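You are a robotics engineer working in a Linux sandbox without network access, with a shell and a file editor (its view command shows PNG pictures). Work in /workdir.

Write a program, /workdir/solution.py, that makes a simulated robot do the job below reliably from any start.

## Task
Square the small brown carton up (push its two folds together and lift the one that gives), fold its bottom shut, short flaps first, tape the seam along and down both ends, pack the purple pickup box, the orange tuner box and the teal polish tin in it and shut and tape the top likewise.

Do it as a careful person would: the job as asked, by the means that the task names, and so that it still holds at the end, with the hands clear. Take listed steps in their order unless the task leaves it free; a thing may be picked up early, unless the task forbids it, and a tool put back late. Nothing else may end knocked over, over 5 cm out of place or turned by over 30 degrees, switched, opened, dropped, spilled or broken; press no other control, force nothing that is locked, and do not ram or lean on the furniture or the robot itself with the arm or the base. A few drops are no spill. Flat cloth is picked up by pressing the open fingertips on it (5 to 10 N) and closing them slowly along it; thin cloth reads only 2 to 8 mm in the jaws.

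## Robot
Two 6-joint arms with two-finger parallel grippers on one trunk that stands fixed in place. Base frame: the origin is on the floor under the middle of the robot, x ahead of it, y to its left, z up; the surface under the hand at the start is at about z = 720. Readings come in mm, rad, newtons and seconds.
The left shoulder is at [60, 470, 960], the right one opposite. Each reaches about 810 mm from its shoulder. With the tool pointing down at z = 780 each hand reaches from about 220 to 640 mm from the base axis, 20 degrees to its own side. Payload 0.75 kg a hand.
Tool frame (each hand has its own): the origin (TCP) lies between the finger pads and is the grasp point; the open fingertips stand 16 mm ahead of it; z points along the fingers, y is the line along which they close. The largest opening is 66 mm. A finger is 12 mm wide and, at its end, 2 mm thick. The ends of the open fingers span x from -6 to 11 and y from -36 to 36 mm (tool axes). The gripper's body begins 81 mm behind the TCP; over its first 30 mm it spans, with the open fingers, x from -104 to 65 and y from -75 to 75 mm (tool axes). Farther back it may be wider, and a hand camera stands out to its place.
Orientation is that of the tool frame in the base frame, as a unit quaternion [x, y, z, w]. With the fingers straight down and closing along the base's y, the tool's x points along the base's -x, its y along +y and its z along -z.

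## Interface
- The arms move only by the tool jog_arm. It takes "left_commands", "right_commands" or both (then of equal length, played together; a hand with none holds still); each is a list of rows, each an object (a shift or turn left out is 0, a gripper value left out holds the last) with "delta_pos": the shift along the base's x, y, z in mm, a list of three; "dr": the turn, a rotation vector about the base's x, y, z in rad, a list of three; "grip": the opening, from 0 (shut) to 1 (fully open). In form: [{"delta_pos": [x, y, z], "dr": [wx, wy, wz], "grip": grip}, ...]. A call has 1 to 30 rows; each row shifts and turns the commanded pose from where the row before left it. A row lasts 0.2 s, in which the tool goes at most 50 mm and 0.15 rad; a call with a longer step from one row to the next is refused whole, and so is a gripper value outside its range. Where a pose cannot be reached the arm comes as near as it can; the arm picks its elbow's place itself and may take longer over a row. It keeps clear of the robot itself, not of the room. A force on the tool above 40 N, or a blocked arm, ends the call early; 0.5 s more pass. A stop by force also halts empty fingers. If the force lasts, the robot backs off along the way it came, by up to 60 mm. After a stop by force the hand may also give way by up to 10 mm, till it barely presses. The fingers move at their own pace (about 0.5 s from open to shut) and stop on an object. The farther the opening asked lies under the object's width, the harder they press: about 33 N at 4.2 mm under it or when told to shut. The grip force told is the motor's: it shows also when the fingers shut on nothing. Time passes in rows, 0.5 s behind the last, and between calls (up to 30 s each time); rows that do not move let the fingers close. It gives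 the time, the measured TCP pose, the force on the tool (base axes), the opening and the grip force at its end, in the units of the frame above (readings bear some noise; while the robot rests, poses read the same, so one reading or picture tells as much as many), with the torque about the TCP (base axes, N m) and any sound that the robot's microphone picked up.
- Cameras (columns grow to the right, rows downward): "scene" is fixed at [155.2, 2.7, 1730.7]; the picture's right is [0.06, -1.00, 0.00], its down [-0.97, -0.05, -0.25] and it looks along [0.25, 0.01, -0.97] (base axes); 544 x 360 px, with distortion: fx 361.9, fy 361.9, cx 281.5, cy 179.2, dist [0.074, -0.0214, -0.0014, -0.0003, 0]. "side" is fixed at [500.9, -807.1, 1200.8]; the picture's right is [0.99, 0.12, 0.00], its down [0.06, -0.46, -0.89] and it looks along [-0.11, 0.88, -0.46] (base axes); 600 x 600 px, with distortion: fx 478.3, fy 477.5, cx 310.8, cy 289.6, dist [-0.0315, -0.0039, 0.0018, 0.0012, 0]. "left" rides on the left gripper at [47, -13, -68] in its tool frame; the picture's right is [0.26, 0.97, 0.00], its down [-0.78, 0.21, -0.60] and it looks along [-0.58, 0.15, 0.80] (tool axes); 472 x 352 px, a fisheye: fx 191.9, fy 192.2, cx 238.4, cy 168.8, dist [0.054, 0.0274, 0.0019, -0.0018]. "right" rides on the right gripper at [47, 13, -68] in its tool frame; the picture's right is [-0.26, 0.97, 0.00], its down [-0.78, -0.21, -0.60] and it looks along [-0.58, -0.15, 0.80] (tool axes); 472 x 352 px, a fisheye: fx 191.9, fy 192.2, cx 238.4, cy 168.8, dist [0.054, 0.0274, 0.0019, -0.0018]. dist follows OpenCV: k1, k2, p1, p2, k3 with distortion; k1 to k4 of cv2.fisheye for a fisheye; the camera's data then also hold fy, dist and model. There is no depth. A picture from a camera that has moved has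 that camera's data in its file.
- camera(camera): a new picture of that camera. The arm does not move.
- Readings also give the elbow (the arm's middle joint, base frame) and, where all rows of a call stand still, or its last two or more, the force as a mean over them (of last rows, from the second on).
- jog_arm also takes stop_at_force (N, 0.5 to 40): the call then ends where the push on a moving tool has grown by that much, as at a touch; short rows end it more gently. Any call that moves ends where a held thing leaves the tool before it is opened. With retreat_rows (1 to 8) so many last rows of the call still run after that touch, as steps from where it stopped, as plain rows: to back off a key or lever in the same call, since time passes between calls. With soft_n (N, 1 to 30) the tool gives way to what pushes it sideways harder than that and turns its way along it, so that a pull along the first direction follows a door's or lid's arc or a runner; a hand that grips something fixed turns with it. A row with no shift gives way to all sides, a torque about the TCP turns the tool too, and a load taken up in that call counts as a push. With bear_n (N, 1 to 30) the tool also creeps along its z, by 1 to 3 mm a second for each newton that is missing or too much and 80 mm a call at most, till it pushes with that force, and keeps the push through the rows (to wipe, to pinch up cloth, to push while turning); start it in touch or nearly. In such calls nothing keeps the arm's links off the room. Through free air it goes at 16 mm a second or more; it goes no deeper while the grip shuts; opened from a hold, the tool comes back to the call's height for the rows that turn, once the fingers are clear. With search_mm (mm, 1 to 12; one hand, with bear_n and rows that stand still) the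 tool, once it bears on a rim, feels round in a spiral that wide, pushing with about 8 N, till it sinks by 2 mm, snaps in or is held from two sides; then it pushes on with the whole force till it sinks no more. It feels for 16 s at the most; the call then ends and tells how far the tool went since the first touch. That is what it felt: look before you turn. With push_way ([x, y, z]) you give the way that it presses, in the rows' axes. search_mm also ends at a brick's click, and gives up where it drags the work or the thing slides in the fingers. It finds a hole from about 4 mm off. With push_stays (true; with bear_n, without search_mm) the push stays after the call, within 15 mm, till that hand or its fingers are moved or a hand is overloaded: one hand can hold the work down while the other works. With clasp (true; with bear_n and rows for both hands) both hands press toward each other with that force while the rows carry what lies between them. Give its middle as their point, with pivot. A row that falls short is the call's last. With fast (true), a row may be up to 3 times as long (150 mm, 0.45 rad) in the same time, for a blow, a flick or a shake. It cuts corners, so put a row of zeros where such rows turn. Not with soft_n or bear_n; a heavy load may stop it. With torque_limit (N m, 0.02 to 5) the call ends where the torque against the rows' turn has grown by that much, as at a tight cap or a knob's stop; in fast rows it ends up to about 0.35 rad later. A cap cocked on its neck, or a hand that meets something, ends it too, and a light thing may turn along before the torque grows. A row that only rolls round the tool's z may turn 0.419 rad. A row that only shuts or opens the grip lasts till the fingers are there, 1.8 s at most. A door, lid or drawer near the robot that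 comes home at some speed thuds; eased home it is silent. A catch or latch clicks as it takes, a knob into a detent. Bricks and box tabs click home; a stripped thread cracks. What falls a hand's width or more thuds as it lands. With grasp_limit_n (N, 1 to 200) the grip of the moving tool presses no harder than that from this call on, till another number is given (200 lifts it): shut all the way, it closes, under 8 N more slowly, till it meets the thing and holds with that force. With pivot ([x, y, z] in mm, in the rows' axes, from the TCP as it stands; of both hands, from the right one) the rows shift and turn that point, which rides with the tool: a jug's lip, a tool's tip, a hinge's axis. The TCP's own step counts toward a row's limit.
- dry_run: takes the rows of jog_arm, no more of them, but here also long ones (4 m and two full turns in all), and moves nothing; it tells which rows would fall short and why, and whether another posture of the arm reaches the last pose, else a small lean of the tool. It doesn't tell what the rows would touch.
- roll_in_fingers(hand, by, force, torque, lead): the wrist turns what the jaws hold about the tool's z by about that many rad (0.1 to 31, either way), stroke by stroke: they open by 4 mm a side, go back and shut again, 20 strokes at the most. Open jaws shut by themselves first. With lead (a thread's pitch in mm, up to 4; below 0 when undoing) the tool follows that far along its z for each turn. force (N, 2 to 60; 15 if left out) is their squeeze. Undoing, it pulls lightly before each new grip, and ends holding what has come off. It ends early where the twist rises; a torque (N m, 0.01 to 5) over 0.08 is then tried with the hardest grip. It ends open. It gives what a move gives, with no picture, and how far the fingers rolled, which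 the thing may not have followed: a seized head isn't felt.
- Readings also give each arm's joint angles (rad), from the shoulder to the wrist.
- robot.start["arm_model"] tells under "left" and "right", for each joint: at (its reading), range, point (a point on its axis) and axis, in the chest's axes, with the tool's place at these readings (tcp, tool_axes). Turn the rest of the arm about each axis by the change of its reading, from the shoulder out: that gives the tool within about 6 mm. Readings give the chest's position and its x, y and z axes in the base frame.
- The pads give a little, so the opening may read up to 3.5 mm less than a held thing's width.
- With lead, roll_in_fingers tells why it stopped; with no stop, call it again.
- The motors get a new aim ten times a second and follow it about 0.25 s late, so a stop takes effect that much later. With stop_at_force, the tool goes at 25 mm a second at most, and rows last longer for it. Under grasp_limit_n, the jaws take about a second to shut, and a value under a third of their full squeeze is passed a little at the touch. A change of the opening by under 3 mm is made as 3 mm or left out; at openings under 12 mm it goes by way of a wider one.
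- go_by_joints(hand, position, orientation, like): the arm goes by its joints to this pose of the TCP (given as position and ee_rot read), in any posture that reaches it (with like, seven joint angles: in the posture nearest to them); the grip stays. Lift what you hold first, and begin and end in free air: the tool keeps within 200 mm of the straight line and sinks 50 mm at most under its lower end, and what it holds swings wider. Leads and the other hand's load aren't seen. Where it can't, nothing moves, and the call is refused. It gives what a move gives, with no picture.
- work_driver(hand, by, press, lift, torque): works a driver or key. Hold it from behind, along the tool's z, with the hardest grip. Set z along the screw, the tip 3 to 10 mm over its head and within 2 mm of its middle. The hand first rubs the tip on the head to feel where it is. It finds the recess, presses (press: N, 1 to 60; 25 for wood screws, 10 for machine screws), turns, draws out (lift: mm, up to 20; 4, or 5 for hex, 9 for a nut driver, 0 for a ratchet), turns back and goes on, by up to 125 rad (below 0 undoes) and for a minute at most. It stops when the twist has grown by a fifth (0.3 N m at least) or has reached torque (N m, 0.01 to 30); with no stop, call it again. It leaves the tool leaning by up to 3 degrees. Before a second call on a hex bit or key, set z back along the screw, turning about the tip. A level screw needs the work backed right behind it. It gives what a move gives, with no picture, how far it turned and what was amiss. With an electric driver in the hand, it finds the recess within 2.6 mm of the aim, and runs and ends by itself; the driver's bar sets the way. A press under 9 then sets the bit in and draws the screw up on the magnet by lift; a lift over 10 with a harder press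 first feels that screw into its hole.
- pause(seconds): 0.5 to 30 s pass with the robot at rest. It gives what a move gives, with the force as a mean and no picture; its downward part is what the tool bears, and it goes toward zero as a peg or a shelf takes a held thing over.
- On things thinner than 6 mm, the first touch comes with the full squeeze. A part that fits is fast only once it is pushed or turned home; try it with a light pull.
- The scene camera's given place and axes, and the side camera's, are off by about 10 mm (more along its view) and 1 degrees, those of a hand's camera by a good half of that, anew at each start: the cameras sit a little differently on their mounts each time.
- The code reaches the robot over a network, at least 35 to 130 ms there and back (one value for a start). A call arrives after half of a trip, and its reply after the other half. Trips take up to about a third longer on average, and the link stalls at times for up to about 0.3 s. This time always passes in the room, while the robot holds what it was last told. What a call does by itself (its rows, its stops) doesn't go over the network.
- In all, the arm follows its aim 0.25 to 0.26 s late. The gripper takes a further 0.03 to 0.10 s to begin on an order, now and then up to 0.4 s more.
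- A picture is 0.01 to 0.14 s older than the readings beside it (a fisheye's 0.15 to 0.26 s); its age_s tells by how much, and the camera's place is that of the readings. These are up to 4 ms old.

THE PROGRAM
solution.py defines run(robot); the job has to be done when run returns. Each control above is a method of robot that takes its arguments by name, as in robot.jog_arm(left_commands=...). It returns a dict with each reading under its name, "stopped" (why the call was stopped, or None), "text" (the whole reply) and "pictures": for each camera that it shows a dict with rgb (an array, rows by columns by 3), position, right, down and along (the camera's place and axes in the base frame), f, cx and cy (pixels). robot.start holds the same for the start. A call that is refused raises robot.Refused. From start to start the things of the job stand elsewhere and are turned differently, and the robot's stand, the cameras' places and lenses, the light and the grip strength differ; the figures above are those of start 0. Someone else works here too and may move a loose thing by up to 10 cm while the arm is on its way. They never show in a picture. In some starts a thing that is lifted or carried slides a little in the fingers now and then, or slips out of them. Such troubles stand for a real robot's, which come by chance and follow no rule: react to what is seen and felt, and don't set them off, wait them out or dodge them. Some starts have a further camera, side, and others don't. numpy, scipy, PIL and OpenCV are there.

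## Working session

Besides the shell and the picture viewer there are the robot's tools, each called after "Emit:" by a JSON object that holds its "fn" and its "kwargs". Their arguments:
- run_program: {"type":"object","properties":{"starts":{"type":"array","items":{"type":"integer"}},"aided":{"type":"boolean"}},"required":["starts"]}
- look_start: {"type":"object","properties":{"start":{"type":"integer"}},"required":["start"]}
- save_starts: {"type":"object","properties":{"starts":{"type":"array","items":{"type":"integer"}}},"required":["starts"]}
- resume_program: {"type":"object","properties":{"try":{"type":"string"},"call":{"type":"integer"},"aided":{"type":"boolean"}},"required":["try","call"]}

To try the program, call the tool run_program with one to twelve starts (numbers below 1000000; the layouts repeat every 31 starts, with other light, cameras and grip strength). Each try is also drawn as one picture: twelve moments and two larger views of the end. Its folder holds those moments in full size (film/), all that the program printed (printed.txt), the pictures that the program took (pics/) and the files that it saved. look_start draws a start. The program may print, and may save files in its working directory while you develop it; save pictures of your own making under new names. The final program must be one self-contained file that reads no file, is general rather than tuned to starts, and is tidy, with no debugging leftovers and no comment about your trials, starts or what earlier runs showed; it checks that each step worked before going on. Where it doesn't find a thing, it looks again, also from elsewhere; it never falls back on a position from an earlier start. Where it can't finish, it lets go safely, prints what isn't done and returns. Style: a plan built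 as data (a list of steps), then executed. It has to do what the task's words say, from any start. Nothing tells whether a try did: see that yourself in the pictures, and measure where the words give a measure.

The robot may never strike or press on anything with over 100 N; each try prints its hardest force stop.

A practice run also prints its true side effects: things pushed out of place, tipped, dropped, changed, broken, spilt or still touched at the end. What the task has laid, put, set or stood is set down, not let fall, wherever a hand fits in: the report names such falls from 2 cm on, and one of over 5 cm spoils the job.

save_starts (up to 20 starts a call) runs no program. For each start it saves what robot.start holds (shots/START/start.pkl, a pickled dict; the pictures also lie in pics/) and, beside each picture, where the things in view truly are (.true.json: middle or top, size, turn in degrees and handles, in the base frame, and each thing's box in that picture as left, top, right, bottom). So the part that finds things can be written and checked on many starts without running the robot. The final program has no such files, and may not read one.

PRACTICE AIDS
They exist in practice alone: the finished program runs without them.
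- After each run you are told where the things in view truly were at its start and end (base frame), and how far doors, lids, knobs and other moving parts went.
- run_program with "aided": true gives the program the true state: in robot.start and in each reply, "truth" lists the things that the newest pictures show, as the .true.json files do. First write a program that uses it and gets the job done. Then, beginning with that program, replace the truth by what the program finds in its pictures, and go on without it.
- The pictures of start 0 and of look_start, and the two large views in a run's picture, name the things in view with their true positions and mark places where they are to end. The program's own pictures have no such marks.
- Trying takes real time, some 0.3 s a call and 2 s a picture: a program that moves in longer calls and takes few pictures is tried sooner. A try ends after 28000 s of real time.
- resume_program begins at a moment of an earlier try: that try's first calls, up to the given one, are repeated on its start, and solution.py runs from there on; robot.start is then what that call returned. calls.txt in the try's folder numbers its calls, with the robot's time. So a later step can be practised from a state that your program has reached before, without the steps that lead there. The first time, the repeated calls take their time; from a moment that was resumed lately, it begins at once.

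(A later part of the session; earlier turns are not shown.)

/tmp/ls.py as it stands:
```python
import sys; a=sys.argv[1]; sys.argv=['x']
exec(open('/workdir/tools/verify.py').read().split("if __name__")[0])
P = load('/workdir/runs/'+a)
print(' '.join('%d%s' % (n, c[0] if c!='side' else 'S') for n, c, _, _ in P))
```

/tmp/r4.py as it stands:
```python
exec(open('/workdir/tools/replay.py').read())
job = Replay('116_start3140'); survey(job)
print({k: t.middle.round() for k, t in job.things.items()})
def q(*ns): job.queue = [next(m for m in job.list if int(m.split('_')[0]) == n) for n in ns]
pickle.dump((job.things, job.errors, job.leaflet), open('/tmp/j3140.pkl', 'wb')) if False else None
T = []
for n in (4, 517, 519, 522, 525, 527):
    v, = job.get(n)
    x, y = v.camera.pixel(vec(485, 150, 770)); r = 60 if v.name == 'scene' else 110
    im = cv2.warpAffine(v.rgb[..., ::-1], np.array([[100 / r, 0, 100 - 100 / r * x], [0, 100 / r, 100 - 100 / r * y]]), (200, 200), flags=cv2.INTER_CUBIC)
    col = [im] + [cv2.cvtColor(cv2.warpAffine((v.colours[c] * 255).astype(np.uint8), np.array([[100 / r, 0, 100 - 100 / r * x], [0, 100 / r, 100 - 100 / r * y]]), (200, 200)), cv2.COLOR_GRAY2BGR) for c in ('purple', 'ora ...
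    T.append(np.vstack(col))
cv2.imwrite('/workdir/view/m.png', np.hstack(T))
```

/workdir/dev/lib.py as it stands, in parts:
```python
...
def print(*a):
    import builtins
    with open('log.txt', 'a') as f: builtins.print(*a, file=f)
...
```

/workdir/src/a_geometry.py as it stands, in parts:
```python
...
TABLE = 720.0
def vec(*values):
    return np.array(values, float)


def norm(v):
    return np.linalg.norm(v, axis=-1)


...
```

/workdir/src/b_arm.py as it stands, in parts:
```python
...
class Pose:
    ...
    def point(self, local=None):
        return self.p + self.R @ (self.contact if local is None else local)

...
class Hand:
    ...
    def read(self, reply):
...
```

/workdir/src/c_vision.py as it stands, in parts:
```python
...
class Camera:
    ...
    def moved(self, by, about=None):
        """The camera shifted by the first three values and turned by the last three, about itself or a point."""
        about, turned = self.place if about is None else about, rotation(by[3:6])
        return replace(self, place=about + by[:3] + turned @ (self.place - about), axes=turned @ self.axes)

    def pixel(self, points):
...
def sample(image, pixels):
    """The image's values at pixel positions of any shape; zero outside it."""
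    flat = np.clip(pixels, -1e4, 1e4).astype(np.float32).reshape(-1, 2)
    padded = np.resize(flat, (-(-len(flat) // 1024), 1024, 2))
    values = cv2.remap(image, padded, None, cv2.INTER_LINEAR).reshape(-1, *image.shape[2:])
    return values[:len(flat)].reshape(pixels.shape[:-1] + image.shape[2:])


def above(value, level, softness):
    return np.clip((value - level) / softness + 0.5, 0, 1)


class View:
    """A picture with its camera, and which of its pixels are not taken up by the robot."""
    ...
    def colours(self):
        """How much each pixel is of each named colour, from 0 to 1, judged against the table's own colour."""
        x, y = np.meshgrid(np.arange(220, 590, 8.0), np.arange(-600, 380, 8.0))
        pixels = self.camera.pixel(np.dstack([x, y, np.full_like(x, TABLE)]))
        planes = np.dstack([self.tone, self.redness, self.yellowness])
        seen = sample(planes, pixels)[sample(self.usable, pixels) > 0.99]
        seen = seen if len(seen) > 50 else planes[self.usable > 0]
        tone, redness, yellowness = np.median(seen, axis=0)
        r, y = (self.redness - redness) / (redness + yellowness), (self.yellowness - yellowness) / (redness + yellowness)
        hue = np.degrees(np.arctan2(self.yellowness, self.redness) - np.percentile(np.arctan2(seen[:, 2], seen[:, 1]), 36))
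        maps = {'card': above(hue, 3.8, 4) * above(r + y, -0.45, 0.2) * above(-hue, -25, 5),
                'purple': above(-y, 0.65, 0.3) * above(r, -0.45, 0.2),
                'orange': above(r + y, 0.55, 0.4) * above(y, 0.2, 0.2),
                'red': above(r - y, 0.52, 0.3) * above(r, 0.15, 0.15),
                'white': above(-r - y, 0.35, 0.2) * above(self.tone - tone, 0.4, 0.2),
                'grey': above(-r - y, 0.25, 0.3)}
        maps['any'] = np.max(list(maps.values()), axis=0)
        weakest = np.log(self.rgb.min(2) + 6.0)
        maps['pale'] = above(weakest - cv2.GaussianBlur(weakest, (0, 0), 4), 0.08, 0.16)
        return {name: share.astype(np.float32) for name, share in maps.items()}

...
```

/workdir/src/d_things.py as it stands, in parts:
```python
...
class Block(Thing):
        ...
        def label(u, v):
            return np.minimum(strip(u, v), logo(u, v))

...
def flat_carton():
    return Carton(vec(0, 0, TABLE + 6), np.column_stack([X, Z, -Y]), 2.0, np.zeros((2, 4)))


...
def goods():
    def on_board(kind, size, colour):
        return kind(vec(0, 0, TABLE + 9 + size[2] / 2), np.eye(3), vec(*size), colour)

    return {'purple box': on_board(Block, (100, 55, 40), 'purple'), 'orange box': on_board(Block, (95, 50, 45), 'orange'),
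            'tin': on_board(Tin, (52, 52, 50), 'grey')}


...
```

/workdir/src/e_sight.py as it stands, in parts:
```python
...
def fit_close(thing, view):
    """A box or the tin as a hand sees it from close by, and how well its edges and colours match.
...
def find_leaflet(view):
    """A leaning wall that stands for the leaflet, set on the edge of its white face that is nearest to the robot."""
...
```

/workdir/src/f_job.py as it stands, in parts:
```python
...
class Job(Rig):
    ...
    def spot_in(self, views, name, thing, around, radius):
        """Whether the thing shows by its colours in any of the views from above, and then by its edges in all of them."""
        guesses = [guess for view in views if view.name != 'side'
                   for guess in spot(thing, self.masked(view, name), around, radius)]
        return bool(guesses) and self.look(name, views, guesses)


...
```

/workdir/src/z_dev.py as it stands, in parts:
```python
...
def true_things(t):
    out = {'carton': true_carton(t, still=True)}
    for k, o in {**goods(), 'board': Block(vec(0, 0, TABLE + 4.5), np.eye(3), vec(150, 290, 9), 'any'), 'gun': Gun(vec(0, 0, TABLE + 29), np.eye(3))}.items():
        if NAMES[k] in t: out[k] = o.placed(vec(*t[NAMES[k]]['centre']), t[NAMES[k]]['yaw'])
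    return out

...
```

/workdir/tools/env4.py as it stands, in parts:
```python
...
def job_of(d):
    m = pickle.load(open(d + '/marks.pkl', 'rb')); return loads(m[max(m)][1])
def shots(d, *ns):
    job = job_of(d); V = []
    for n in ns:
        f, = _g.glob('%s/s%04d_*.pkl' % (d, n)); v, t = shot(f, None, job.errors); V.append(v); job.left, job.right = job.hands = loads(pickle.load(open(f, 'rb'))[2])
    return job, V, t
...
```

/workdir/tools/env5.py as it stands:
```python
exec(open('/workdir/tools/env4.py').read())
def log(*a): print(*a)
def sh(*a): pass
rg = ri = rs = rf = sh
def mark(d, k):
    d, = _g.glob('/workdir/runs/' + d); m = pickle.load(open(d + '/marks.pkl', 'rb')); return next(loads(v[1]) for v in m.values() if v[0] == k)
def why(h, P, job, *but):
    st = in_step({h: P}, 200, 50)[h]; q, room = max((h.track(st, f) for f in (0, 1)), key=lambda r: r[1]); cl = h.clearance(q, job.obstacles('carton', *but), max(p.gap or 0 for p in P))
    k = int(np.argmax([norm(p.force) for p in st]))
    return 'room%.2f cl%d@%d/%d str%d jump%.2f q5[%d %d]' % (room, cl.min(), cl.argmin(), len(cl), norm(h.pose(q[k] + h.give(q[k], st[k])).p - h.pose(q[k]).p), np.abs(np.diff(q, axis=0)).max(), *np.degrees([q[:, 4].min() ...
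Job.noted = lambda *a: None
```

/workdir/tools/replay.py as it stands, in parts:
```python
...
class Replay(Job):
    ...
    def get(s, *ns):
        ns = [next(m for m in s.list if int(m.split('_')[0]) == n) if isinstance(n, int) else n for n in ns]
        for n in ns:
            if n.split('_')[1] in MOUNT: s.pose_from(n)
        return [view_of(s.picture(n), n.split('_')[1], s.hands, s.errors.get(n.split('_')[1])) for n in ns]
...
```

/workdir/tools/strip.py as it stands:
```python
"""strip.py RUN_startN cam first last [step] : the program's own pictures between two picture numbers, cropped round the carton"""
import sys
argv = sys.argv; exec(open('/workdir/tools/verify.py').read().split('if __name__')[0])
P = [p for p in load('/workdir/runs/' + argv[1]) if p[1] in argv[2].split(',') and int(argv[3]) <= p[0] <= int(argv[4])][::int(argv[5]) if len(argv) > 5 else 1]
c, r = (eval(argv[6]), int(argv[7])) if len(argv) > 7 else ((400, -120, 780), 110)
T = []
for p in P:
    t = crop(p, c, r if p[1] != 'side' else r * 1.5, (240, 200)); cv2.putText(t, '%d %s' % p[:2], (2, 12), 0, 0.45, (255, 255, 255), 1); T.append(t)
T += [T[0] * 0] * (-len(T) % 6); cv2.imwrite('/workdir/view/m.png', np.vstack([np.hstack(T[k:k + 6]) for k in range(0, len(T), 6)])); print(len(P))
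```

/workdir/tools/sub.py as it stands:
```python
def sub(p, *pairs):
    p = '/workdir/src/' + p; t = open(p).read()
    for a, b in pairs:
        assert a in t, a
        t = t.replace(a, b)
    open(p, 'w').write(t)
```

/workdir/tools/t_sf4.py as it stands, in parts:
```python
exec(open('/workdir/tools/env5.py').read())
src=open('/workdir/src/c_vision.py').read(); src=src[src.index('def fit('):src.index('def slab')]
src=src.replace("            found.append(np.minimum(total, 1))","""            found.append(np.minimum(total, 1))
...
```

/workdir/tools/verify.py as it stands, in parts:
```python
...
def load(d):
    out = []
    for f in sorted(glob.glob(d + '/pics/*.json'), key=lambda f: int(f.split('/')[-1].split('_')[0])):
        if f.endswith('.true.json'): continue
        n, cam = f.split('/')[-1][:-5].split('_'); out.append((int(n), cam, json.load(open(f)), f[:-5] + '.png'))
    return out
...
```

View /workdir/view/m.png

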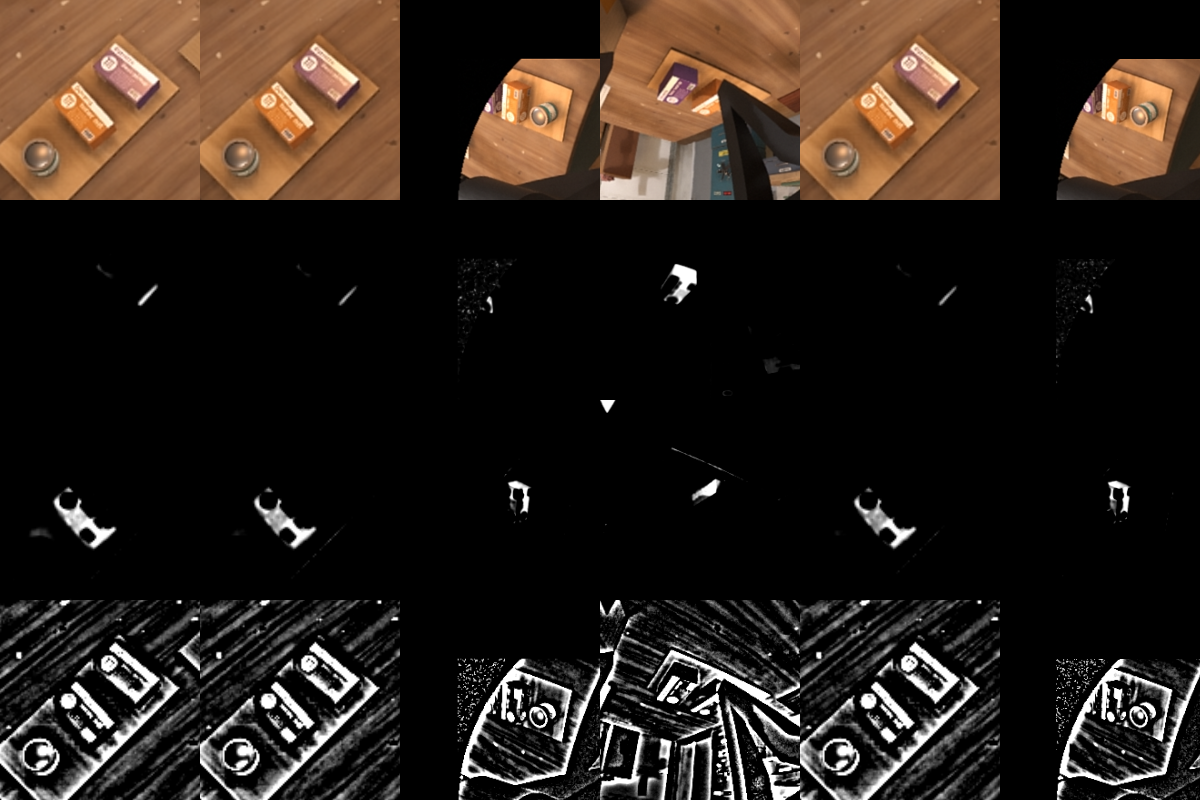

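```bash
cd /workdir; ls shots | wc -l; ls shots/0 shots/0/pics; cat shots/0/pics/*scene.true.json | head -c 900; echo; ls runs | sed 's/_start.*//' | sort -n | uniq -c | tail -22; ls runs/116_start3140; cat tools/env4.py; ls tools
```

```text
51
shots/0:
pics
start.pkl

shots/0/pics:
000_left.json
000_left.png
000_left.true.json
000_right.json
000_right.png
000_right.true.json
000_scene.json
000_scene.png
000_scene.true.json
000_side.json
000_side.png
000_side.true.json
{"time_s": 0.0, "things": [{"name": "small brown carton", "centre": [357.0, -93.0, 722.0], "size": [210.0, 101.0, 4.0], "yaw": -82.0, "tilt": 0, "foot_top_z": [720.0, 723.0]}, {"name": "purple pickup box", "centre": [366.0, 298.0, 749.0], "size": [100.0, 55.0, 40.0], "yaw": 46.0, "tilt": 0, "foot_top_z": [729.0, 769.0], "box": [150, 171, 193, 213]}, {"name": "small brown carton inside", "top": [313.0, -99.0, 793.0], "size": [198.0, 128.0], "yaw": -82.0}, {"name": "orange tuner box", "centre": [431.0, 228.0, 751.0], "size": [95.0, 50.0, 45.0], "yaw": 39.0, "tilt": 0, "foot_top_z": [729.0, 774.0], "box": [191, 161, 217, 190]}, {"name": "teal polish tin", "centre": [496.0, 158.0, 754.0], "size": [52.0, 52.0, 50.0], "yaw": 43.0, "tilt": 0, "foot_top_z": [729.0, 779.0], "box": [216, 138, 237, 162]}, {"name": "small brown carton left wall", "centre": [352.0, -58.0, 728.0], "moves": "turns", "a
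     12 095
     12 096
     12 097
      1 098
     12 099
      1 100
      1 101
     12 102
      1 103
     12 104
     12 105
     12 106
      3 107
     12 108
      1 109
      1 110
      1 111
      1 112
      1 113
      1 114
     12 115
     12 116
calls.txt
film
film.png
pics
printed.txt
solution.py
exec(open('/workdir/tools/env2.py').read())
_z = open('/workdir/src/z_dev.py').read()
exec(_z[_z.index('def true_carton'):_z.index('def true_things')]); exec(_z[_z.index('def gun_true'):_z.index('def true_gun')])
def job_of(d):
    m = pickle.load(open(d + '/marks.pkl', 'rb')); return loads(m[max(m)][1])
def shots(d, *ns):
    job = job_of(d); V = []
    for n in ns:
        f, = _g.glob('%s/s%04d_*.pkl' % (d, n)); v, t = shot(f, None, job.errors); V.append(v); job.left, job.right = job.hands = loads(pickle.load(open(f, 'rb'))[2])
    return job, V, t
def crop(im, px, half, scale):
    x, y = (np.asarray(px) * scale).astype(int); im = cv2.copyMakeBorder(im, half, half, half, half, cv2.BORDER_CONSTANT); x = np.clip(x, 0, im.shape[1] - 2 * half); y = np.clip(y, 0, im.shape[0] - 2 * half); return im[y:y + 2 * half, x:x + 2 * half]
chroma.py
closeups.pkl
common.py
drift.py
env.py
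env2.py
env3.py
env4.py
env5.py
first.sh
fitk.py
flaps.py
guns.pkl
last.sh
layouts.py
log.sh
m_drop.py
marks.py
mock.py
mock_x.py
mockall.sh
mont.py
packs.py
passes.py
pic.py
raw.py
replay.py
rips.py
show.py
stages.py
strip.py
sub.py
sum.sh
t_back.py
t_cal.py
t_cal2.py
t_close.py
t_close2.py
t_design.py
t_eq.py
t_fall.py
t_fc.py
t_fetch.py
t_find.py
t_first.py
t_fk.py
t_fork.py
t_fork2.py
t_fork3.py
t_gun.py
t_gun2.py
t_gun3.py
t_gun4.py
t_gun5.py
t_gun6.py
t_hand.py
t_lay.py
t_near.py
t_near2.py
t_near3.py
t_near4.py
t_near5.py
t_near_tin.py
t_open.py
t_out.py
t_pack.py
t_pk.py
t_pl.py
t_reg.py
t_sag.py
t_sat.py
t_set.py
t_set2.py
t_sf.py
t_sf2.py
t_sf3.py
t_sf4.py
t_spot.py
t_survey.py
t_tin.py
t_top.py
t_tube.py
t_turn.py
t_wb.py
t_x.py
t_y.py
tape.sh
tape2.py
tape3.py
tops.py
undef.py
up.py
v.sh
verify.py
walls.py
zoom.py
```

```bash
cd /workdir; cat > /tmp/c1.py <<'EOF'
exec(open('/workdir/tools/replay.py').read())
log = lambda *a: None
Replay.noted = lambda *a: None
import sys, multiprocessing as mp
def ry(v):
    x, y = np.meshgrid(np.arange(220, 590, 8.0), np.arange(-600, 380, 8.0))
    pixels = v.camera.pixel(np.dstack([x, y, np.full_like(x, TABLE)]))
    planes = np.dstack([v.tone, v.redness, v.yellowness]); seen = sample(planes, pixels)[sample(v.usable, pixels) > 0.99]
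    tone, redness, yellowness = np.median(seen, axis=0)
    return (v.redness - redness) / (redness + yellowness), (v.yellowness - yellowness) / (redness + yellowness), v.tone - tone
def one(d):
    try:
        job = Replay(d); n = next(m for m in job.list if m.endswith('scene') and not m.startswith('000')); v, = job.get(n)
        job.leaflet = find_leaflet(v); got = {}
        for name, thing, *s in [('carton', flat_carton(), vec(400, -150, 0), 280), *((k, t, vec(420, 200, 0), 330) for k, t in goods().items())]:
            got[name] = job.spot_in([v], name, thing, *s)
        R = ry(v); out = {}
        for name in goods():
            if got[name]:
                t = job.things[name]; u, w = np.meshgrid(np.linspace(-0.1, 0.3, 9), np.linspace(-0.4, 0.15, 7)) if name != 'tin' else np.meshgrid(np.linspace(-0.3, 0.3, 9), np.linspace(-0.3, 0.3, 7))
                px = v.camera.pixel(np.array([t.point(*t.size * (a, b, 0.5)) for a, b in zip(u.ravel(), w.ravel())]))
                out[name] = (t.middle, [float(np.median(sample(p.astype(np.float32), px))) for p in R], float(sample(v.colours['purple'], px).mean()), float(sample(v.colours['orange'], px).mean()))
        return d, n, out
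    except Exception as e: return d, repr(e), {}
D = sorted(x.split('/')[-1] for x in _g.glob('/workdir/runs/*_start*') if int(x.split('/')[-1][:3]) >= 85 and len(_g.glob(x + '/pics/*')) > 400)
print(len(D))
with mp.Pool(2) as p: R = p.map(one, D)
pickle.dump(R, open('/tmp/c1.pkl', 'wb'))
EOF
time OMP_NUM_THREADS=1 python3 /tmp/c1.py; cat > /tmp/c2.py <<'EOF'
import pickle, numpy as np
R = pickle.load(open('/tmp/c1.pkl', 'rb'))
for d, n, o in R:
    if len(o) < 3: print('missing', d, n, list(o)); continue
    a, b, c = (o[k][0] for k in ('purple box', 'orange box', 'tin'))
    if np.linalg.norm(((a + c) / 2 - b)[:2]) > 20: print('odd', d, a.round(), b.round(), c.round())
for k in ('purple box', 'orange box', 'tin'):
    V = np.array([[*o[k][1], o[k][2], o[k][3]] for d, n, o in R if k in o]); print(k, len(V)); print(np.percentile(V, (0, 2, 10, 50, 90, 98, 100), axis=0).round(2))
for d, n, o in sorted((x for x in R if 'purple box' in x[2]), key=lambda x: x[2]['purple box'][2])[:16]: print(d, np.round(o['purple box'][1], 2), '%.2f' % o['purple box'][2])
for d, n, o in sorted((x for x in R if 'orange box' in x[2]), key=lambda x: x[2]['orange box'][3])[:16]: print(d, np.round(o['orange box'][1], 2), '%.2f' % o['orange box'][3])
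EOF
python3 /tmp/c2.py
```

```text
167
missing 116_start3140 004_scene ['orange box', 'tin']
purple box 166
[[ 0.01 -1.16 -0.51  0.    0.  ]
 [ 0.04 -1.06 -0.35  0.15  0.  ]
 [ 0.09 -0.97 -0.14  0.6   0.  ]
 [ 0.13 -0.84  0.    0.84  0.  ]
 [ 0.17 -0.7   0.09  0.94  0.  ]
 [ 0.2  -0.54  0.3   0.97  0.  ]
 [ 0.24 -0.4   0.4   0.98  0.  ]]
orange box 167
[[ 0.12  0.36 -0.34  0.    0.36]
 [ 0.16  0.43 -0.27  0.    0.52]
 [ 0.2   0.5  -0.    0.    0.63]
 [ 0.24  0.58  0.1   0.    0.69]
 [ 0.31  0.69  0.15  0.    0.74]
 [ 0.35  0.75  0.19  0.    0.81]
 [ 0.42  0.86  0.33  0.    0.83]]
tin 167
[[-0.31 -0.37 -0.32  0.    0.  ]
 [-0.28 -0.34 -0.26  0.    0.  ]
 [-0.22 -0.29 -0.15  0.    0.  ]
 [-0.18 -0.24  0.04  0.    0.  ]
 [-0.13 -0.17  0.17  0.    0.  ]
 [-0.11 -0.13  0.21  0.    0.  ]
 [-0.11 -0.09  0.23  0.    0.  ]]
097_start3030 [ 0.01 -0.4   0.4 ] 0.00
096_start3003 [ 0.04 -0.45  0.39] 0.03
105_start3096 [ 0.04 -0.47  0.32] 0.07
108_start3123 [ 0.04 -0.53  0.27] 0.13
115_start3154 [ 0.04 -0.57  0.32] 0.20
096_start3001 [ 0.08 -0.57  0.2 ] 0.27
108_start3117 [ 0.13 -0.59 -0.01] 0.32
094_start110 [ 0.13 -0.61 -0.04] 0.36
115_start3153 [ 0.09 -0.62  0.26] 0.37
105_start3088 [ 0.17 -0.65 -0.28] 0.44
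102_start3088 [ 0.17 -0.65 -0.28] 0.44
104_start3088 [ 0.17 -0.65 -0.28] 0.44
093_start113 [ 0.15 -0.65 -0.34] 0.47
099_start3057 [ 0.2  -0.69 -0.46] 0.52
106_start3101 [ 0.13 -0.68  0.04] 0.53
105_start3089 [ 0.2  -0.7  -0.32] 0.56
096_start3001 [0.12 0.36 0.33] 0.36
094_start110 [0.14 0.4  0.18] 0.43
096_start3002 [0.17 0.43 0.13] 0.49
108_start3120 [0.23 0.37 0.21] 0.51
099_start3021 [0.21 0.43 0.15] 0.56
116_start3139 [0.21 0.43 0.12] 0.57
095_start139 [0.19 0.5  0.11] 0.58
108_start3117 [0.19 0.47 0.14] 0.58
115_start3154 [0.2  0.5  0.19] 0.61
115_start3133 [0.17 0.5  0.1 ] 0.61
116_start3140 [0.2  0.48 0.11] 0.61
104_start3083 [0.21 0.48 0.11] 0.61
099_start3035 [0.2  0.5  0.08] 0.62
115_start3124 [0.2  0.51 0.12] 0.62
094_start138 [0.23 0.49 0.17] 0.62
099_start3041 [0.21 0.49 0.13] 0.62
real	1m1.246s
user	1m58.714s
sys	0m1.027s
```

```bash
cd /workdir; grep -n "colours\[" src/*.py; grep -n "'orange'\|'purple'" src/*.py; cat tools/t_close2.py | head -40; python3 - <<'EOF'
exec(open('/workdir/tools/sub.py').read())
sub('c_vision.py', ("""        maps = {'card':""", """        glared_purple = above(-y, 0.28, 0.16) * above(r - y, 0.28, 0.16) * above(-r, -0.2, 0.1)
        maps = {'card':"""),
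 ("""                'purple': above(-y, 0.65, 0.3) * above(r, -0.45, 0.2),
""", """                'purple': np.maximum(above(-y, 0.65, 0.3) * above(r, -0.45, 0.2), glared_purple),
"""),
 ("""        weakest = np.log""", """        maps['purple'] = maps['purple'] - maps['orange']  # The two boxes have the same label.
        weakest = np.log"""))
EOF
python3 /tmp/r4.py 2>&1 | tail -20
```

```text
src/c_vision.py:245:    maps = {name: (sample(view.colours[name], pixels) - 0.15) * sample(view.usable, pixels) for name, _ in paint}
src/d_things.py:120:        return sum((sample(view.colours['red'], at) * 2 - 1) @ sample(view.usable, at) for view, at in zip(views, pixels))
src/e_sight.py:216:    white = cv2.morphologyEx((view.colours['white'] * view.usable > 0.7).astype(np.uint8), cv2.MORPH_CLOSE, np.ones((5, 5)))
src/c_vision.py:104:                'purple': above(-y, 0.65, 0.3) * above(r, -0.45, 0.2),
src/c_vision.py:105:                'orange': above(r + y, 0.55, 0.4) * above(y, 0.2, 0.2),
src/d_things.py:272:    return {'purple box': on_board(Block, (100, 55, 40), 'purple'), 'orange box': on_board(Block, (95, 50, 45), 'orange'),
exec(open('/workdir/tools/env5.py').read())
import sys, time
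def old(thing, view):
    def model(by):
        camera = view.camera.moved([0, 0, by[3], 0, 0, 0])
        return [(view, camera, thing.moved(by[:3]).outline(camera.place))]
    return thing.moved(max((fit(model, np.zeros(4), (8, 8, 3, 6), start=s) for s in product(range(-10, 11, 5), range(-10, 11, 5), [0], (-5, 2, 9))), key=lambda r: r.score).values[:3])
rng = np.random.default_rng(int(sys.argv[1]))
for d in sorted(_g.glob('/workdir/runs/094_start*'))[int(sys.argv[1])::2]:
    job = job_of(d); out = []
    for l in open(d + '/log.txt'):
        m = re.match(r'(\d+) +close (.*?) (\d\.\d+)', l)
        if not m: continue
        _, (v,), T = shots(d, int(m[1])); t = true_things(T)[m[2]]; t.middle = t.middle + job.shift0; t.middle[2] = T[NAMES[m[2]]]['centre'][2]
        g = t.moved([*rng.normal(0, 3, 2), rng.normal(0, 1)])
        f, q = fit_close(g, v); o = old(g, v)
        out.append('%s%.2f/%d/%d' % (m[2][0], q, norm(f.middle - t.middle), norm(o.middle - t.middle)))
    print(d[-3:], *out, flush=True)
  look carton m0.65 n93 sc60 [ 376. -170.  726.] -87 [0. 0. 0. 0.] 2 False
  look board m0.78 n62 sc50 [496. 201. 724.] 4
  look purple box m0.71 n32 sc22 [503. 106. 749.] -173
  look orange box m0.80 n32 sc27 [496. 200. 752.] -180
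  look tin m0.56 n41 sc19 [487. 293. 754.] -0
Traceback (most recent call last):
  File "/tmp/r4.py", line 2, in <module>
    job = Replay('116_start3140'); survey(job)
                                   ~~~~~~^^^^^
  File "/workdir/src/f_job.py", line 230, in survey
    views += job.views(hand, fixed=())
             ~~~~~~~~~^^^^^^^^^^^^^^^^
  File "<string>", line 33, in views
AssertionError: (['007_scene'], ['left'])
```

View /workdir/view/m.png

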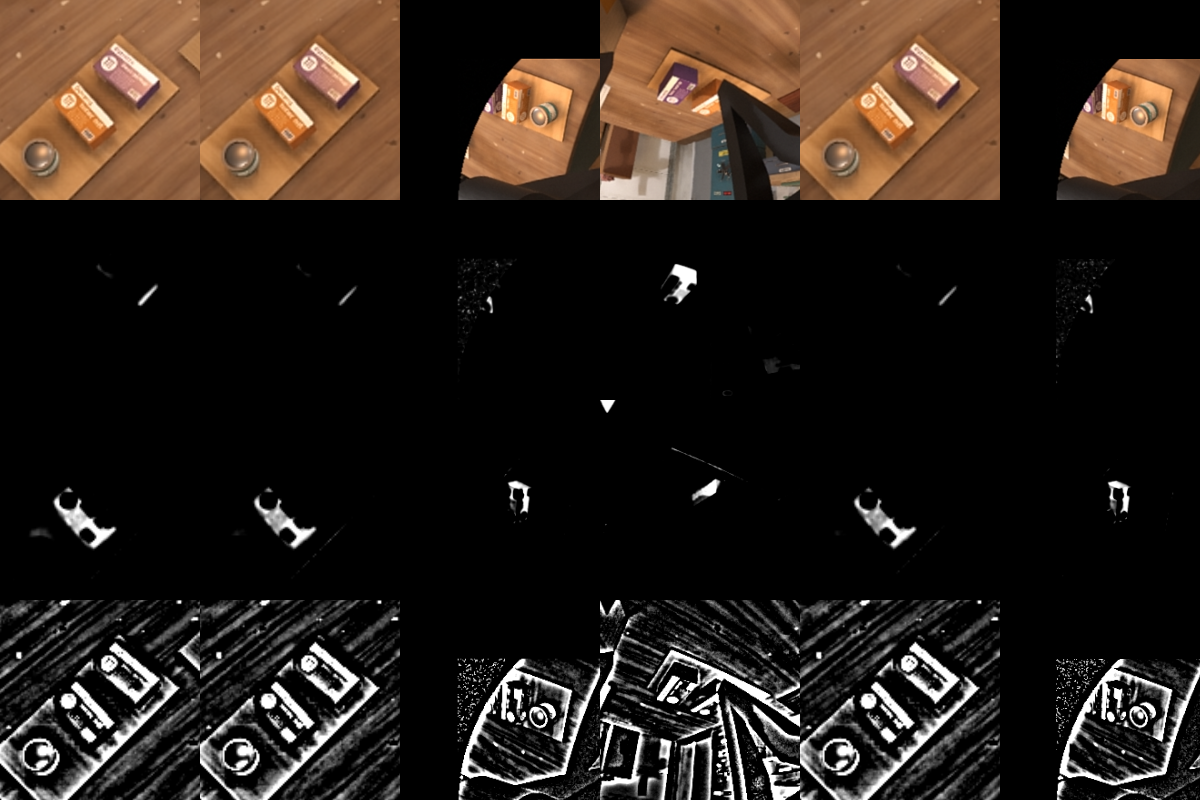

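```bash
cd /workdir; python3 - <<'EOF'
exec(open('/workdir/tools/sub.py').read())
sub('c_vision.py', ("""        maps['purple'] = maps['purple'] - maps['orange']  # The two boxes have the same label.
""", """        maps.update(purple=maps['purple'] - maps['orange'], orange=maps['orange'] - maps['purple'])
"""),
("""        \"\"\"How much each pixel is of each named colour, from 0 to 1, judged against the table's own colour.\"\"\"
""", """        \"\"\"How much each pixel is of each named colour, up to 1, judged against the table's own colour.

        Purple and orange count against each other, as the two boxes have the same label.\"\"\"
"""))
EOF
sed -n 90,118p src/c_vision.py; cp /tmp/c1.pkl /tmp/c1_old.pkl; OMP_NUM_THREADS=1 python3 /tmp/c1.py; python3 /tmp/c2.py | head -45; python3 - <<'EOF'
import pickle, numpy as np
A, B = (pickle.load(open(f, 'rb')) for f in ('/tmp/c1_old.pkl', '/tmp/c1.pkl'))
for a, b in zip(A, B):
    d = {k: np.linalg.norm(a[2][k][0] - b[2][k][0]).round(1) for k in a[2] if k in b[2]}
    if max(d.values()) > 1.5: print(a[0], d)
EOF
```

```text
            cv2.polylines(self.usable, [hull], True, 0, 2 * margin + 1)

    @cached_property
    def colours(self):
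        """How much each pixel is of each named colour, up to 1, judged against the table's own colour.

        Purple and orange count against each other, as the two boxes have the same label."""
        x, y = np.meshgrid(np.arange(220, 590, 8.0), np.arange(-600, 380, 8.0))
        pixels = self.camera.pixel(np.dstack([x, y, np.full_like(x, TABLE)]))
        planes = np.dstack([self.tone, self.redness, self.yellowness])
        seen = sample(planes, pixels)[sample(self.usable, pixels) > 0.99]
        seen = seen if len(seen) > 50 else planes[self.usable > 0]
        tone, redness, yellowness = np.median(seen, axis=0)
        r, y = (self.redness - redness) / (redness + yellowness), (self.yellowness - yellowness) / (redness + yellowness)
        hue = np.degrees(np.arctan2(self.yellowness, self.redness) - np.percentile(np.arctan2(seen[:, 2], seen[:, 1]), 36))
        glared_purple = above(-y, 0.28, 0.16) * above(r - y, 0.28, 0.16) * above(-r, -0.2, 0.1)
        maps = {'card': above(hue, 3.8, 4) * above(r + y, -0.45, 0.2) * above(-hue, -25, 5),
                'purple': np.maximum(above(-y, 0.65, 0.3) * above(r, -0.45, 0.2), glared_purple),
                'orange': above(r + y, 0.55, 0.4) * above(y, 0.2, 0.2),
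                'red': above(r - y, 0.52, 0.3) * above(r, 0.15, 0.15),
                'white': above(-r - y, 0.35, 0.2) * above(self.tone - tone, 0.4, 0.2),
                'grey': above(-r - y, 0.25, 0.3)}
        maps['any'] = np.max(list(maps.values()), axis=0)
        maps.update(purple=maps['purple'] - maps['orange'], orange=maps['orange'] - maps['purple'])
        weakest = np.log(self.rgb.min(2) + 6.0)
        maps['pale'] = above(weakest - cv2.GaussianBlur(weakest, (0, 0), 4), 0.08, 0.16)
        return {name: share.astype(np.float32) for name, share in maps.items()}

    def edge_strength(self, pixels, normals, offsets):
167
purple box 167
[[ 0.01 -1.17 -0.51  0.77 -1.  ]
 [ 0.04 -1.06 -0.35  0.79 -1.  ]
 [ 0.09 -0.97 -0.14  0.95 -1.  ]
 [ 0.13 -0.83  0.01  0.98 -0.98]
 [ 0.17 -0.7   0.1   1.   -0.95]
 [ 0.2  -0.49  0.32  1.   -0.79]
 [ 0.24 -0.41  0.4   1.   -0.77]]
orange box 167
[[ 0.12  0.36 -0.34 -0.83  0.36]
 [ 0.16  0.43 -0.27 -0.81  0.52]
 [ 0.2   0.5  -0.   -0.74  0.63]
 [ 0.24  0.58  0.1  -0.69  0.69]
 [ 0.31  0.69  0.15 -0.63  0.74]
 [ 0.35  0.75  0.19 -0.52  0.81]
 [ 0.42  0.86  0.33 -0.36  0.83]]
tin 167
[[-0.31 -0.37 -0.32  0.   -0.  ]
 [-0.28 -0.34 -0.26  0.    0.  ]
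 [-0.22 -0.29 -0.15  0.    0.  ]
 [-0.18 -0.24  0.04  0.    0.  ]
 [-0.13 -0.17  0.17  0.    0.  ]
 [-0.11 -0.13  0.21  0.    0.  ]
 [-0.11 -0.09  0.23  0.    0.  ]]
097_start3030 [ 0.01 -0.41  0.4 ] 0.77
105_start3088 [ 0.17 -0.65 -0.28] 0.79
099_start3057 [ 0.2  -0.69 -0.45] 0.79
102_start3088 [ 0.17 -0.65 -0.28] 0.79
104_start3088 [ 0.17 -0.65 -0.28] 0.79
116_start3140 [ 0.02 -0.41  0.34] 0.80
105_start3089 [ 0.2  -0.7  -0.32] 0.81
093_start113 [ 0.15 -0.65 -0.34] 0.87
096_start3003 [ 0.04 -0.45  0.39] 0.88
105_start3096 [ 0.04 -0.47  0.32] 0.91
094_start110 [ 0.13 -0.61 -0.04] 0.91
097_start3026 [ 0.24 -0.78 -0.51] 0.93
108_start3117 [ 0.13 -0.59 -0.01] 0.94
108_start3119 [ 0.22 -0.77 -0.36] 0.94
105_start3074 [ 0.15 -0.74 -0.11] 0.94
104_start3074 [ 0.15 -0.74 -0.11] 0.94
096_start3001 [0.12 0.36 0.33] 0.36
094_start110 [0.14 0.4  0.18] 0.43
096_start3002 [0.17 0.43 0.13] 0.49
108_start3120 [0.23 0.37 0.21] 0.51
099_start3021 [0.21 0.43 0.15] 0.56
```

```bash
cd /workdir; cat > /tmp/c3.py <<'EOF'
exec(open('/workdir/tools/env5.py').read())
import sys, multiprocessing as mp
new = View.colours.func
_ns = dict(globals()); exec(open('/workdir/bak_src_115/c_vision.py').read(), _ns); old = _ns['View'].colours.func
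def one(d):
    rng = np.random.default_rng(0); out = []
    try:
        job = job_of(d)
        for l in open(d + '/log.txt'):
            m = re.match(r'(\d+) +close (.*?) (\d\.\d+)', l)
            if not m or m[2] == 'tin': continue
            _, (v,), T = shots(d, int(m[1])); t = true_things(T)[m[2]]; t.middle = t.middle + job.shift0; t.middle[2] = T[NAMES[m[2]]]['centre'][2]
            g = t.moved([*rng.normal(0, 3, 2), rng.normal(0, 1)]); r = []
            for f in (old, new):
                v.__dict__['colours'] = f(v); found, q = fit_close(g, v); r += [q, norm(found.middle - t.middle)]
            out.append((d[-14:], m[2], *r))
    except Exception as e: print(d, repr(e))
    return out
D = sorted(d for d in _g.glob('/workdir/runs/094_start*') if _g.glob(d + '/marks.pkl'))
with mp.Pool(2) as p: R = sum(p.map(one, D), [])
V = np.array([r[2:] for r in R]); print(len(V)); print(np.percentile(V, (0, 10, 50, 90, 100), axis=0).round(2))
for r in R:
    if abs(r[2] - r[4]) > 0.06 or abs(r[3] - r[5]) > 1: print(r[:2], np.round(r[2:], 2))
EOF
time OMP_NUM_THREADS=1 timeout 500 python3 /tmp/c3.py
```

```text
54
[[1.  0.4 1.  0.4]
 [1.1 1.1 1.1 1.1]
 [1.3 2.2 1.4 2.2]
 [1.5 4.4 1.5 4.4]
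 [1.6 8.7 1.6 8.7]]
('s/094_start110', 'purple box') [1.4 2.1 1.5 2.1]
('s/094_start110', 'purple box') [1.3 2.  1.4 2. ]
('s/094_start110', 'purple box') [1.3 1.3 1.4 1.3]
('s/094_start116', 'purple box') [1.2 2.  1.4 2. ]
('s/094_start120', 'purple box') [1.3 7.9 1.4 7.9]
('s/094_start121', 'purple box') [1.3 0.9 1.4 0.9]
('s/094_start122', 'purple box') [1.4 2.6 1.5 2.6]
('s/094_start123', 'purple box') [1.3 5.4 1.5 5.4]
('s/094_start123', 'purple box') [1.3 4.2 1.4 4.2]
('s/094_start125', 'purple box') [1.4 1.4 1.4 1.4]
('s/094_start132', 'purple box') [1.3 1.3 1.4 1.3]
('s/094_start138', 'purple box') [1.5 1.8 1.6 1.8]
('s/094_start150', 'purple box') [1.3 2.5 1.4 2.5]
('ns/094_start96', 'purple box') [1.4 2.3 1.4 2.3]
real	1m3.362s
user	1m50.415s
sys	0m0.305s
```

```bash
cd /workdir; python3 /tmp/ls.py 116_start3145; echo; python3 /tmp/ls.py 116_start3134 | cut -c1-900; echo; python3 /tmp/ls.py 116_start3139; echo; python3 /tmp/ls.py 116_start3137 | cut -c1-700; python3 tools/strip.py 116_start3134 scene,side,left,right 235 310
```

```text
0l 0s 0S 0r 4s 5S 9l 13l 17l 21l 26l 31l 37r 41r 45r 49r 54r 59r 62s 63S 65s 66S 67l 69s 70S 71r 76r 94s 95S 96r 100s 101S 116s 117S 122s 123S 124l 125r 153s 154S 159s 160S 161r 177s 178S 181s 182S 183r 200s 201S 204s 205S 206r 221s 222S 226s 227l 228r 230s 231S 232l 233r 245s 246S 250s 251l 252r 254s 255S 256l 257r 263s 264l 265r 267s 268S 269l 270r 294s 295S 299s 300S 301l 302r 315s 316S 319s 320S 330s 331S 332s 334s 335S 336r 339r 355s 356S 357l 362s 363S 364l 366s 367l 376r 384s 385S 387s 388r 391r 394r 397r 409s 410r 413r 416r 419r 434s 435r 438r 441r 444r 447s 448S 449r 452s 453S 462s 463S 464s 466s 467S 468r 472r 487s 488S 490s 491r 494r 497r 500r 503s 504S 505r 506s 508s 509S 510r 514r 530s 531S 532l 539s 540S 541l 543s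 544l 553r 577r 610s 611S 612r 613s 614S 615s 619s 620S 621l 622r 627s 628S 638s 639S 643s 644S 645l 646r 660s 661S 664s 665S 675s 676S 678s 679S 680l 682s 683S 684l 687l 704s 705S 706l 708s 709S 710l 713r 737s 738S 739s 741s 742S 743l 745s 746S 747l 750l 767s 768S 769l 771s 772S 773l 776r 799s 800S 801s 803s 804S 805l 807s 808S 809l 812l 828s 829S 830l 832s 833S 834l 837r 853s 854S 855s 858s 859S 869s 870S 874s 875l 876r 878s 879S 880l 881r 893s 894S 898s 899l 900r 902s 903S 904l 905r 911s 912l 913r 915s 916S 917l 918r 941s 942S 947s 948S 949l 950r 962s 963S 966s 967S 977s 978S 979s 981s 982S 983r 987r 1003s 1004S 1005l 1014s 1015S 1016l 1018s 1019l 1027r 1049r 1073s 1074S 1076s 1077r 1080r 1083r 1086r 1098s 1099r 1102r 1105r 1108r 1121s 1122r 1125r 1128r 1131r 1134s 1135S 1136r 1137s 1142s 1143S 1144l 1145r 1152r 1167s 1168S 1169r

0l 0s 0S 0r 4s 5S 9l 13l 17l 21l 26l 31l 37r 41r 45r 49r 54r 59r 62s 63S 65s 66S 67l 69s 70S 71r 75r 91s 92S 93r 96s 97S 108s 109S 114s 115S 116l 117r 145s 146S 148s 149S 155s 156S 161s 162S 163r 180s 181S 184s 185S 186r 200s 201S 204s 205S 206r 221s 222S 226s 227l 228r 230s 231S 232l 233r 246s 247S 251s 252l 253r 255s 256S 257l 258r 264s 265l 266r 268s 269S 270l 271r 296s 297S 301s 302S 303s 304S 308s 309S 310s 311S 316s 317S 320s 321S 331s 332S 337s 338S 339l 340r 353s 354S 357s 358S 368s 369S 370s 372s 373S 374r 377r 394s 395S 396l 404s 405S 406l 408s 409l 419r 443r 474s 475S 476r 477s 478S 479s 483s 484S 485l 486r 491s 492S 503s 504S 508s 509S 510l 511r 525s 526S 531s 532S 544s 545S 547s 548S 549l 551s 552S 553l 557r 579s 580S 581s 583s 584S 585l 587s 588S 589l 592l 613s 614S 615l 617s 618S 619l 622r 647s 648S 649s 651s 652S 653l 655s 656S 657l 660l 680s 681S 682l 684s 685S 686l 689r

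0l 0s 0S 0r 4s 5S 9l 13l 17l 21l 26l 31l 37r 41r 45r 49r 54r 59r 62s 63S 65s 66S 67l 69s 70S 71r 75s 76S 92s 93S 98s 99S 100l 101r 128s 129S 134s 135S 136r 153s 154S 157s 158S 159r 176s 177S 180s 181S 182r 197s 198S 202s 203l 204r 206s 207S 208l 209r 223s 224S 228s 229l 230r 232s 233S 234l 235r 241s 242l 243r 245s 246S 247l 248r 271s 272S 276s 277S 278l 279r 292s 293S 296s 297S 307s 308S 309s 311s 312S 313r 317r 331s 332S 333l 342s 343S 344l 346s 347l 357r 381r 416s 417S 418r 419s 420S 421s 425s 426S 427l 428r 433s 434S 445s 446S 450s 451S 452l 453r 467s 468S 473s 474S 486s 487S 489s 490S 491l 493s 494S 495l 499l 519s 520S 521l 523s 524S 525l 529r 554s 555S 556s 558s 559S 560l 562s 563S 564l 567l 584s 585S 586l 588s 589S 590l 594r 618s 619S 620s 622s 623S 624l 626s 627S 628l 631l 648s 649S 650l 652s 653S 654l 657r 675s 676S 677s 682s 683S 694s 695S 699s 700l 701r 703s 704S 705l 706r 718s 719S 723s 724l 725r 727s 728S 729l 730r 736s 737l 738r 740s 741S 742l 743r 766s 767S 771s 772S 773l 774r 787s 788S 791s 792S 796s 797S 798l 799r 811s 812S 817s 818S 830s 831S 834s 835S 845s 846S 847s 849s 850S 851r 855r 870s 871S 872l 881s 882S 883l 885s 886l 895r 917r 960s 961S 962s 964s 965S 966r 970r 984s 985S 986l 995s 996S 997l 999s 1000l 1009r 1030r 1063s 1064S 1065r 1066s 1067S 1068s 1073s 1074S 1075l 1076r

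0l 0s 0S 0r 4s 5S 9l 13l 17l 21l 26l 31l 37r 41r 45r 49r 54r 59r 62s 63S 65s 66S 67l 69s 70S 71r 76r 94s 95S 96r 101s 102S 118s 119S 121s 122S 136s 137S 141s 142S 143l 144r 170s 171S 174s 175S 187s 188S 192s 193S 194l 195r 213s 214S 219s 220S 221l 222r 248s 249S 254s 255S 256r 272s 273S 276s 277S 278r 292s 293S 296s 297S 298r 311s 312S 316s 317l 318r 320s 321S 322l 323r 334s 335S 339s 340l 341r 343s 344S 345l 346r 352s 353l 354r 356s 357S 358l 359r 382s 383S 387s 388S 389l 390r 402s 403S 406s 407S 417s 418S 419s 421s 422S 423r 427r 443s 444S 445l 453s 454S 455l 457s 458l 467r 488r 519s 520S 521r 522s 523S 524s 528s 529S 530l 531r 538s 539S 551s 552S 556s 557S 558l 559r 573s 574S 579s 580S 59
25
```

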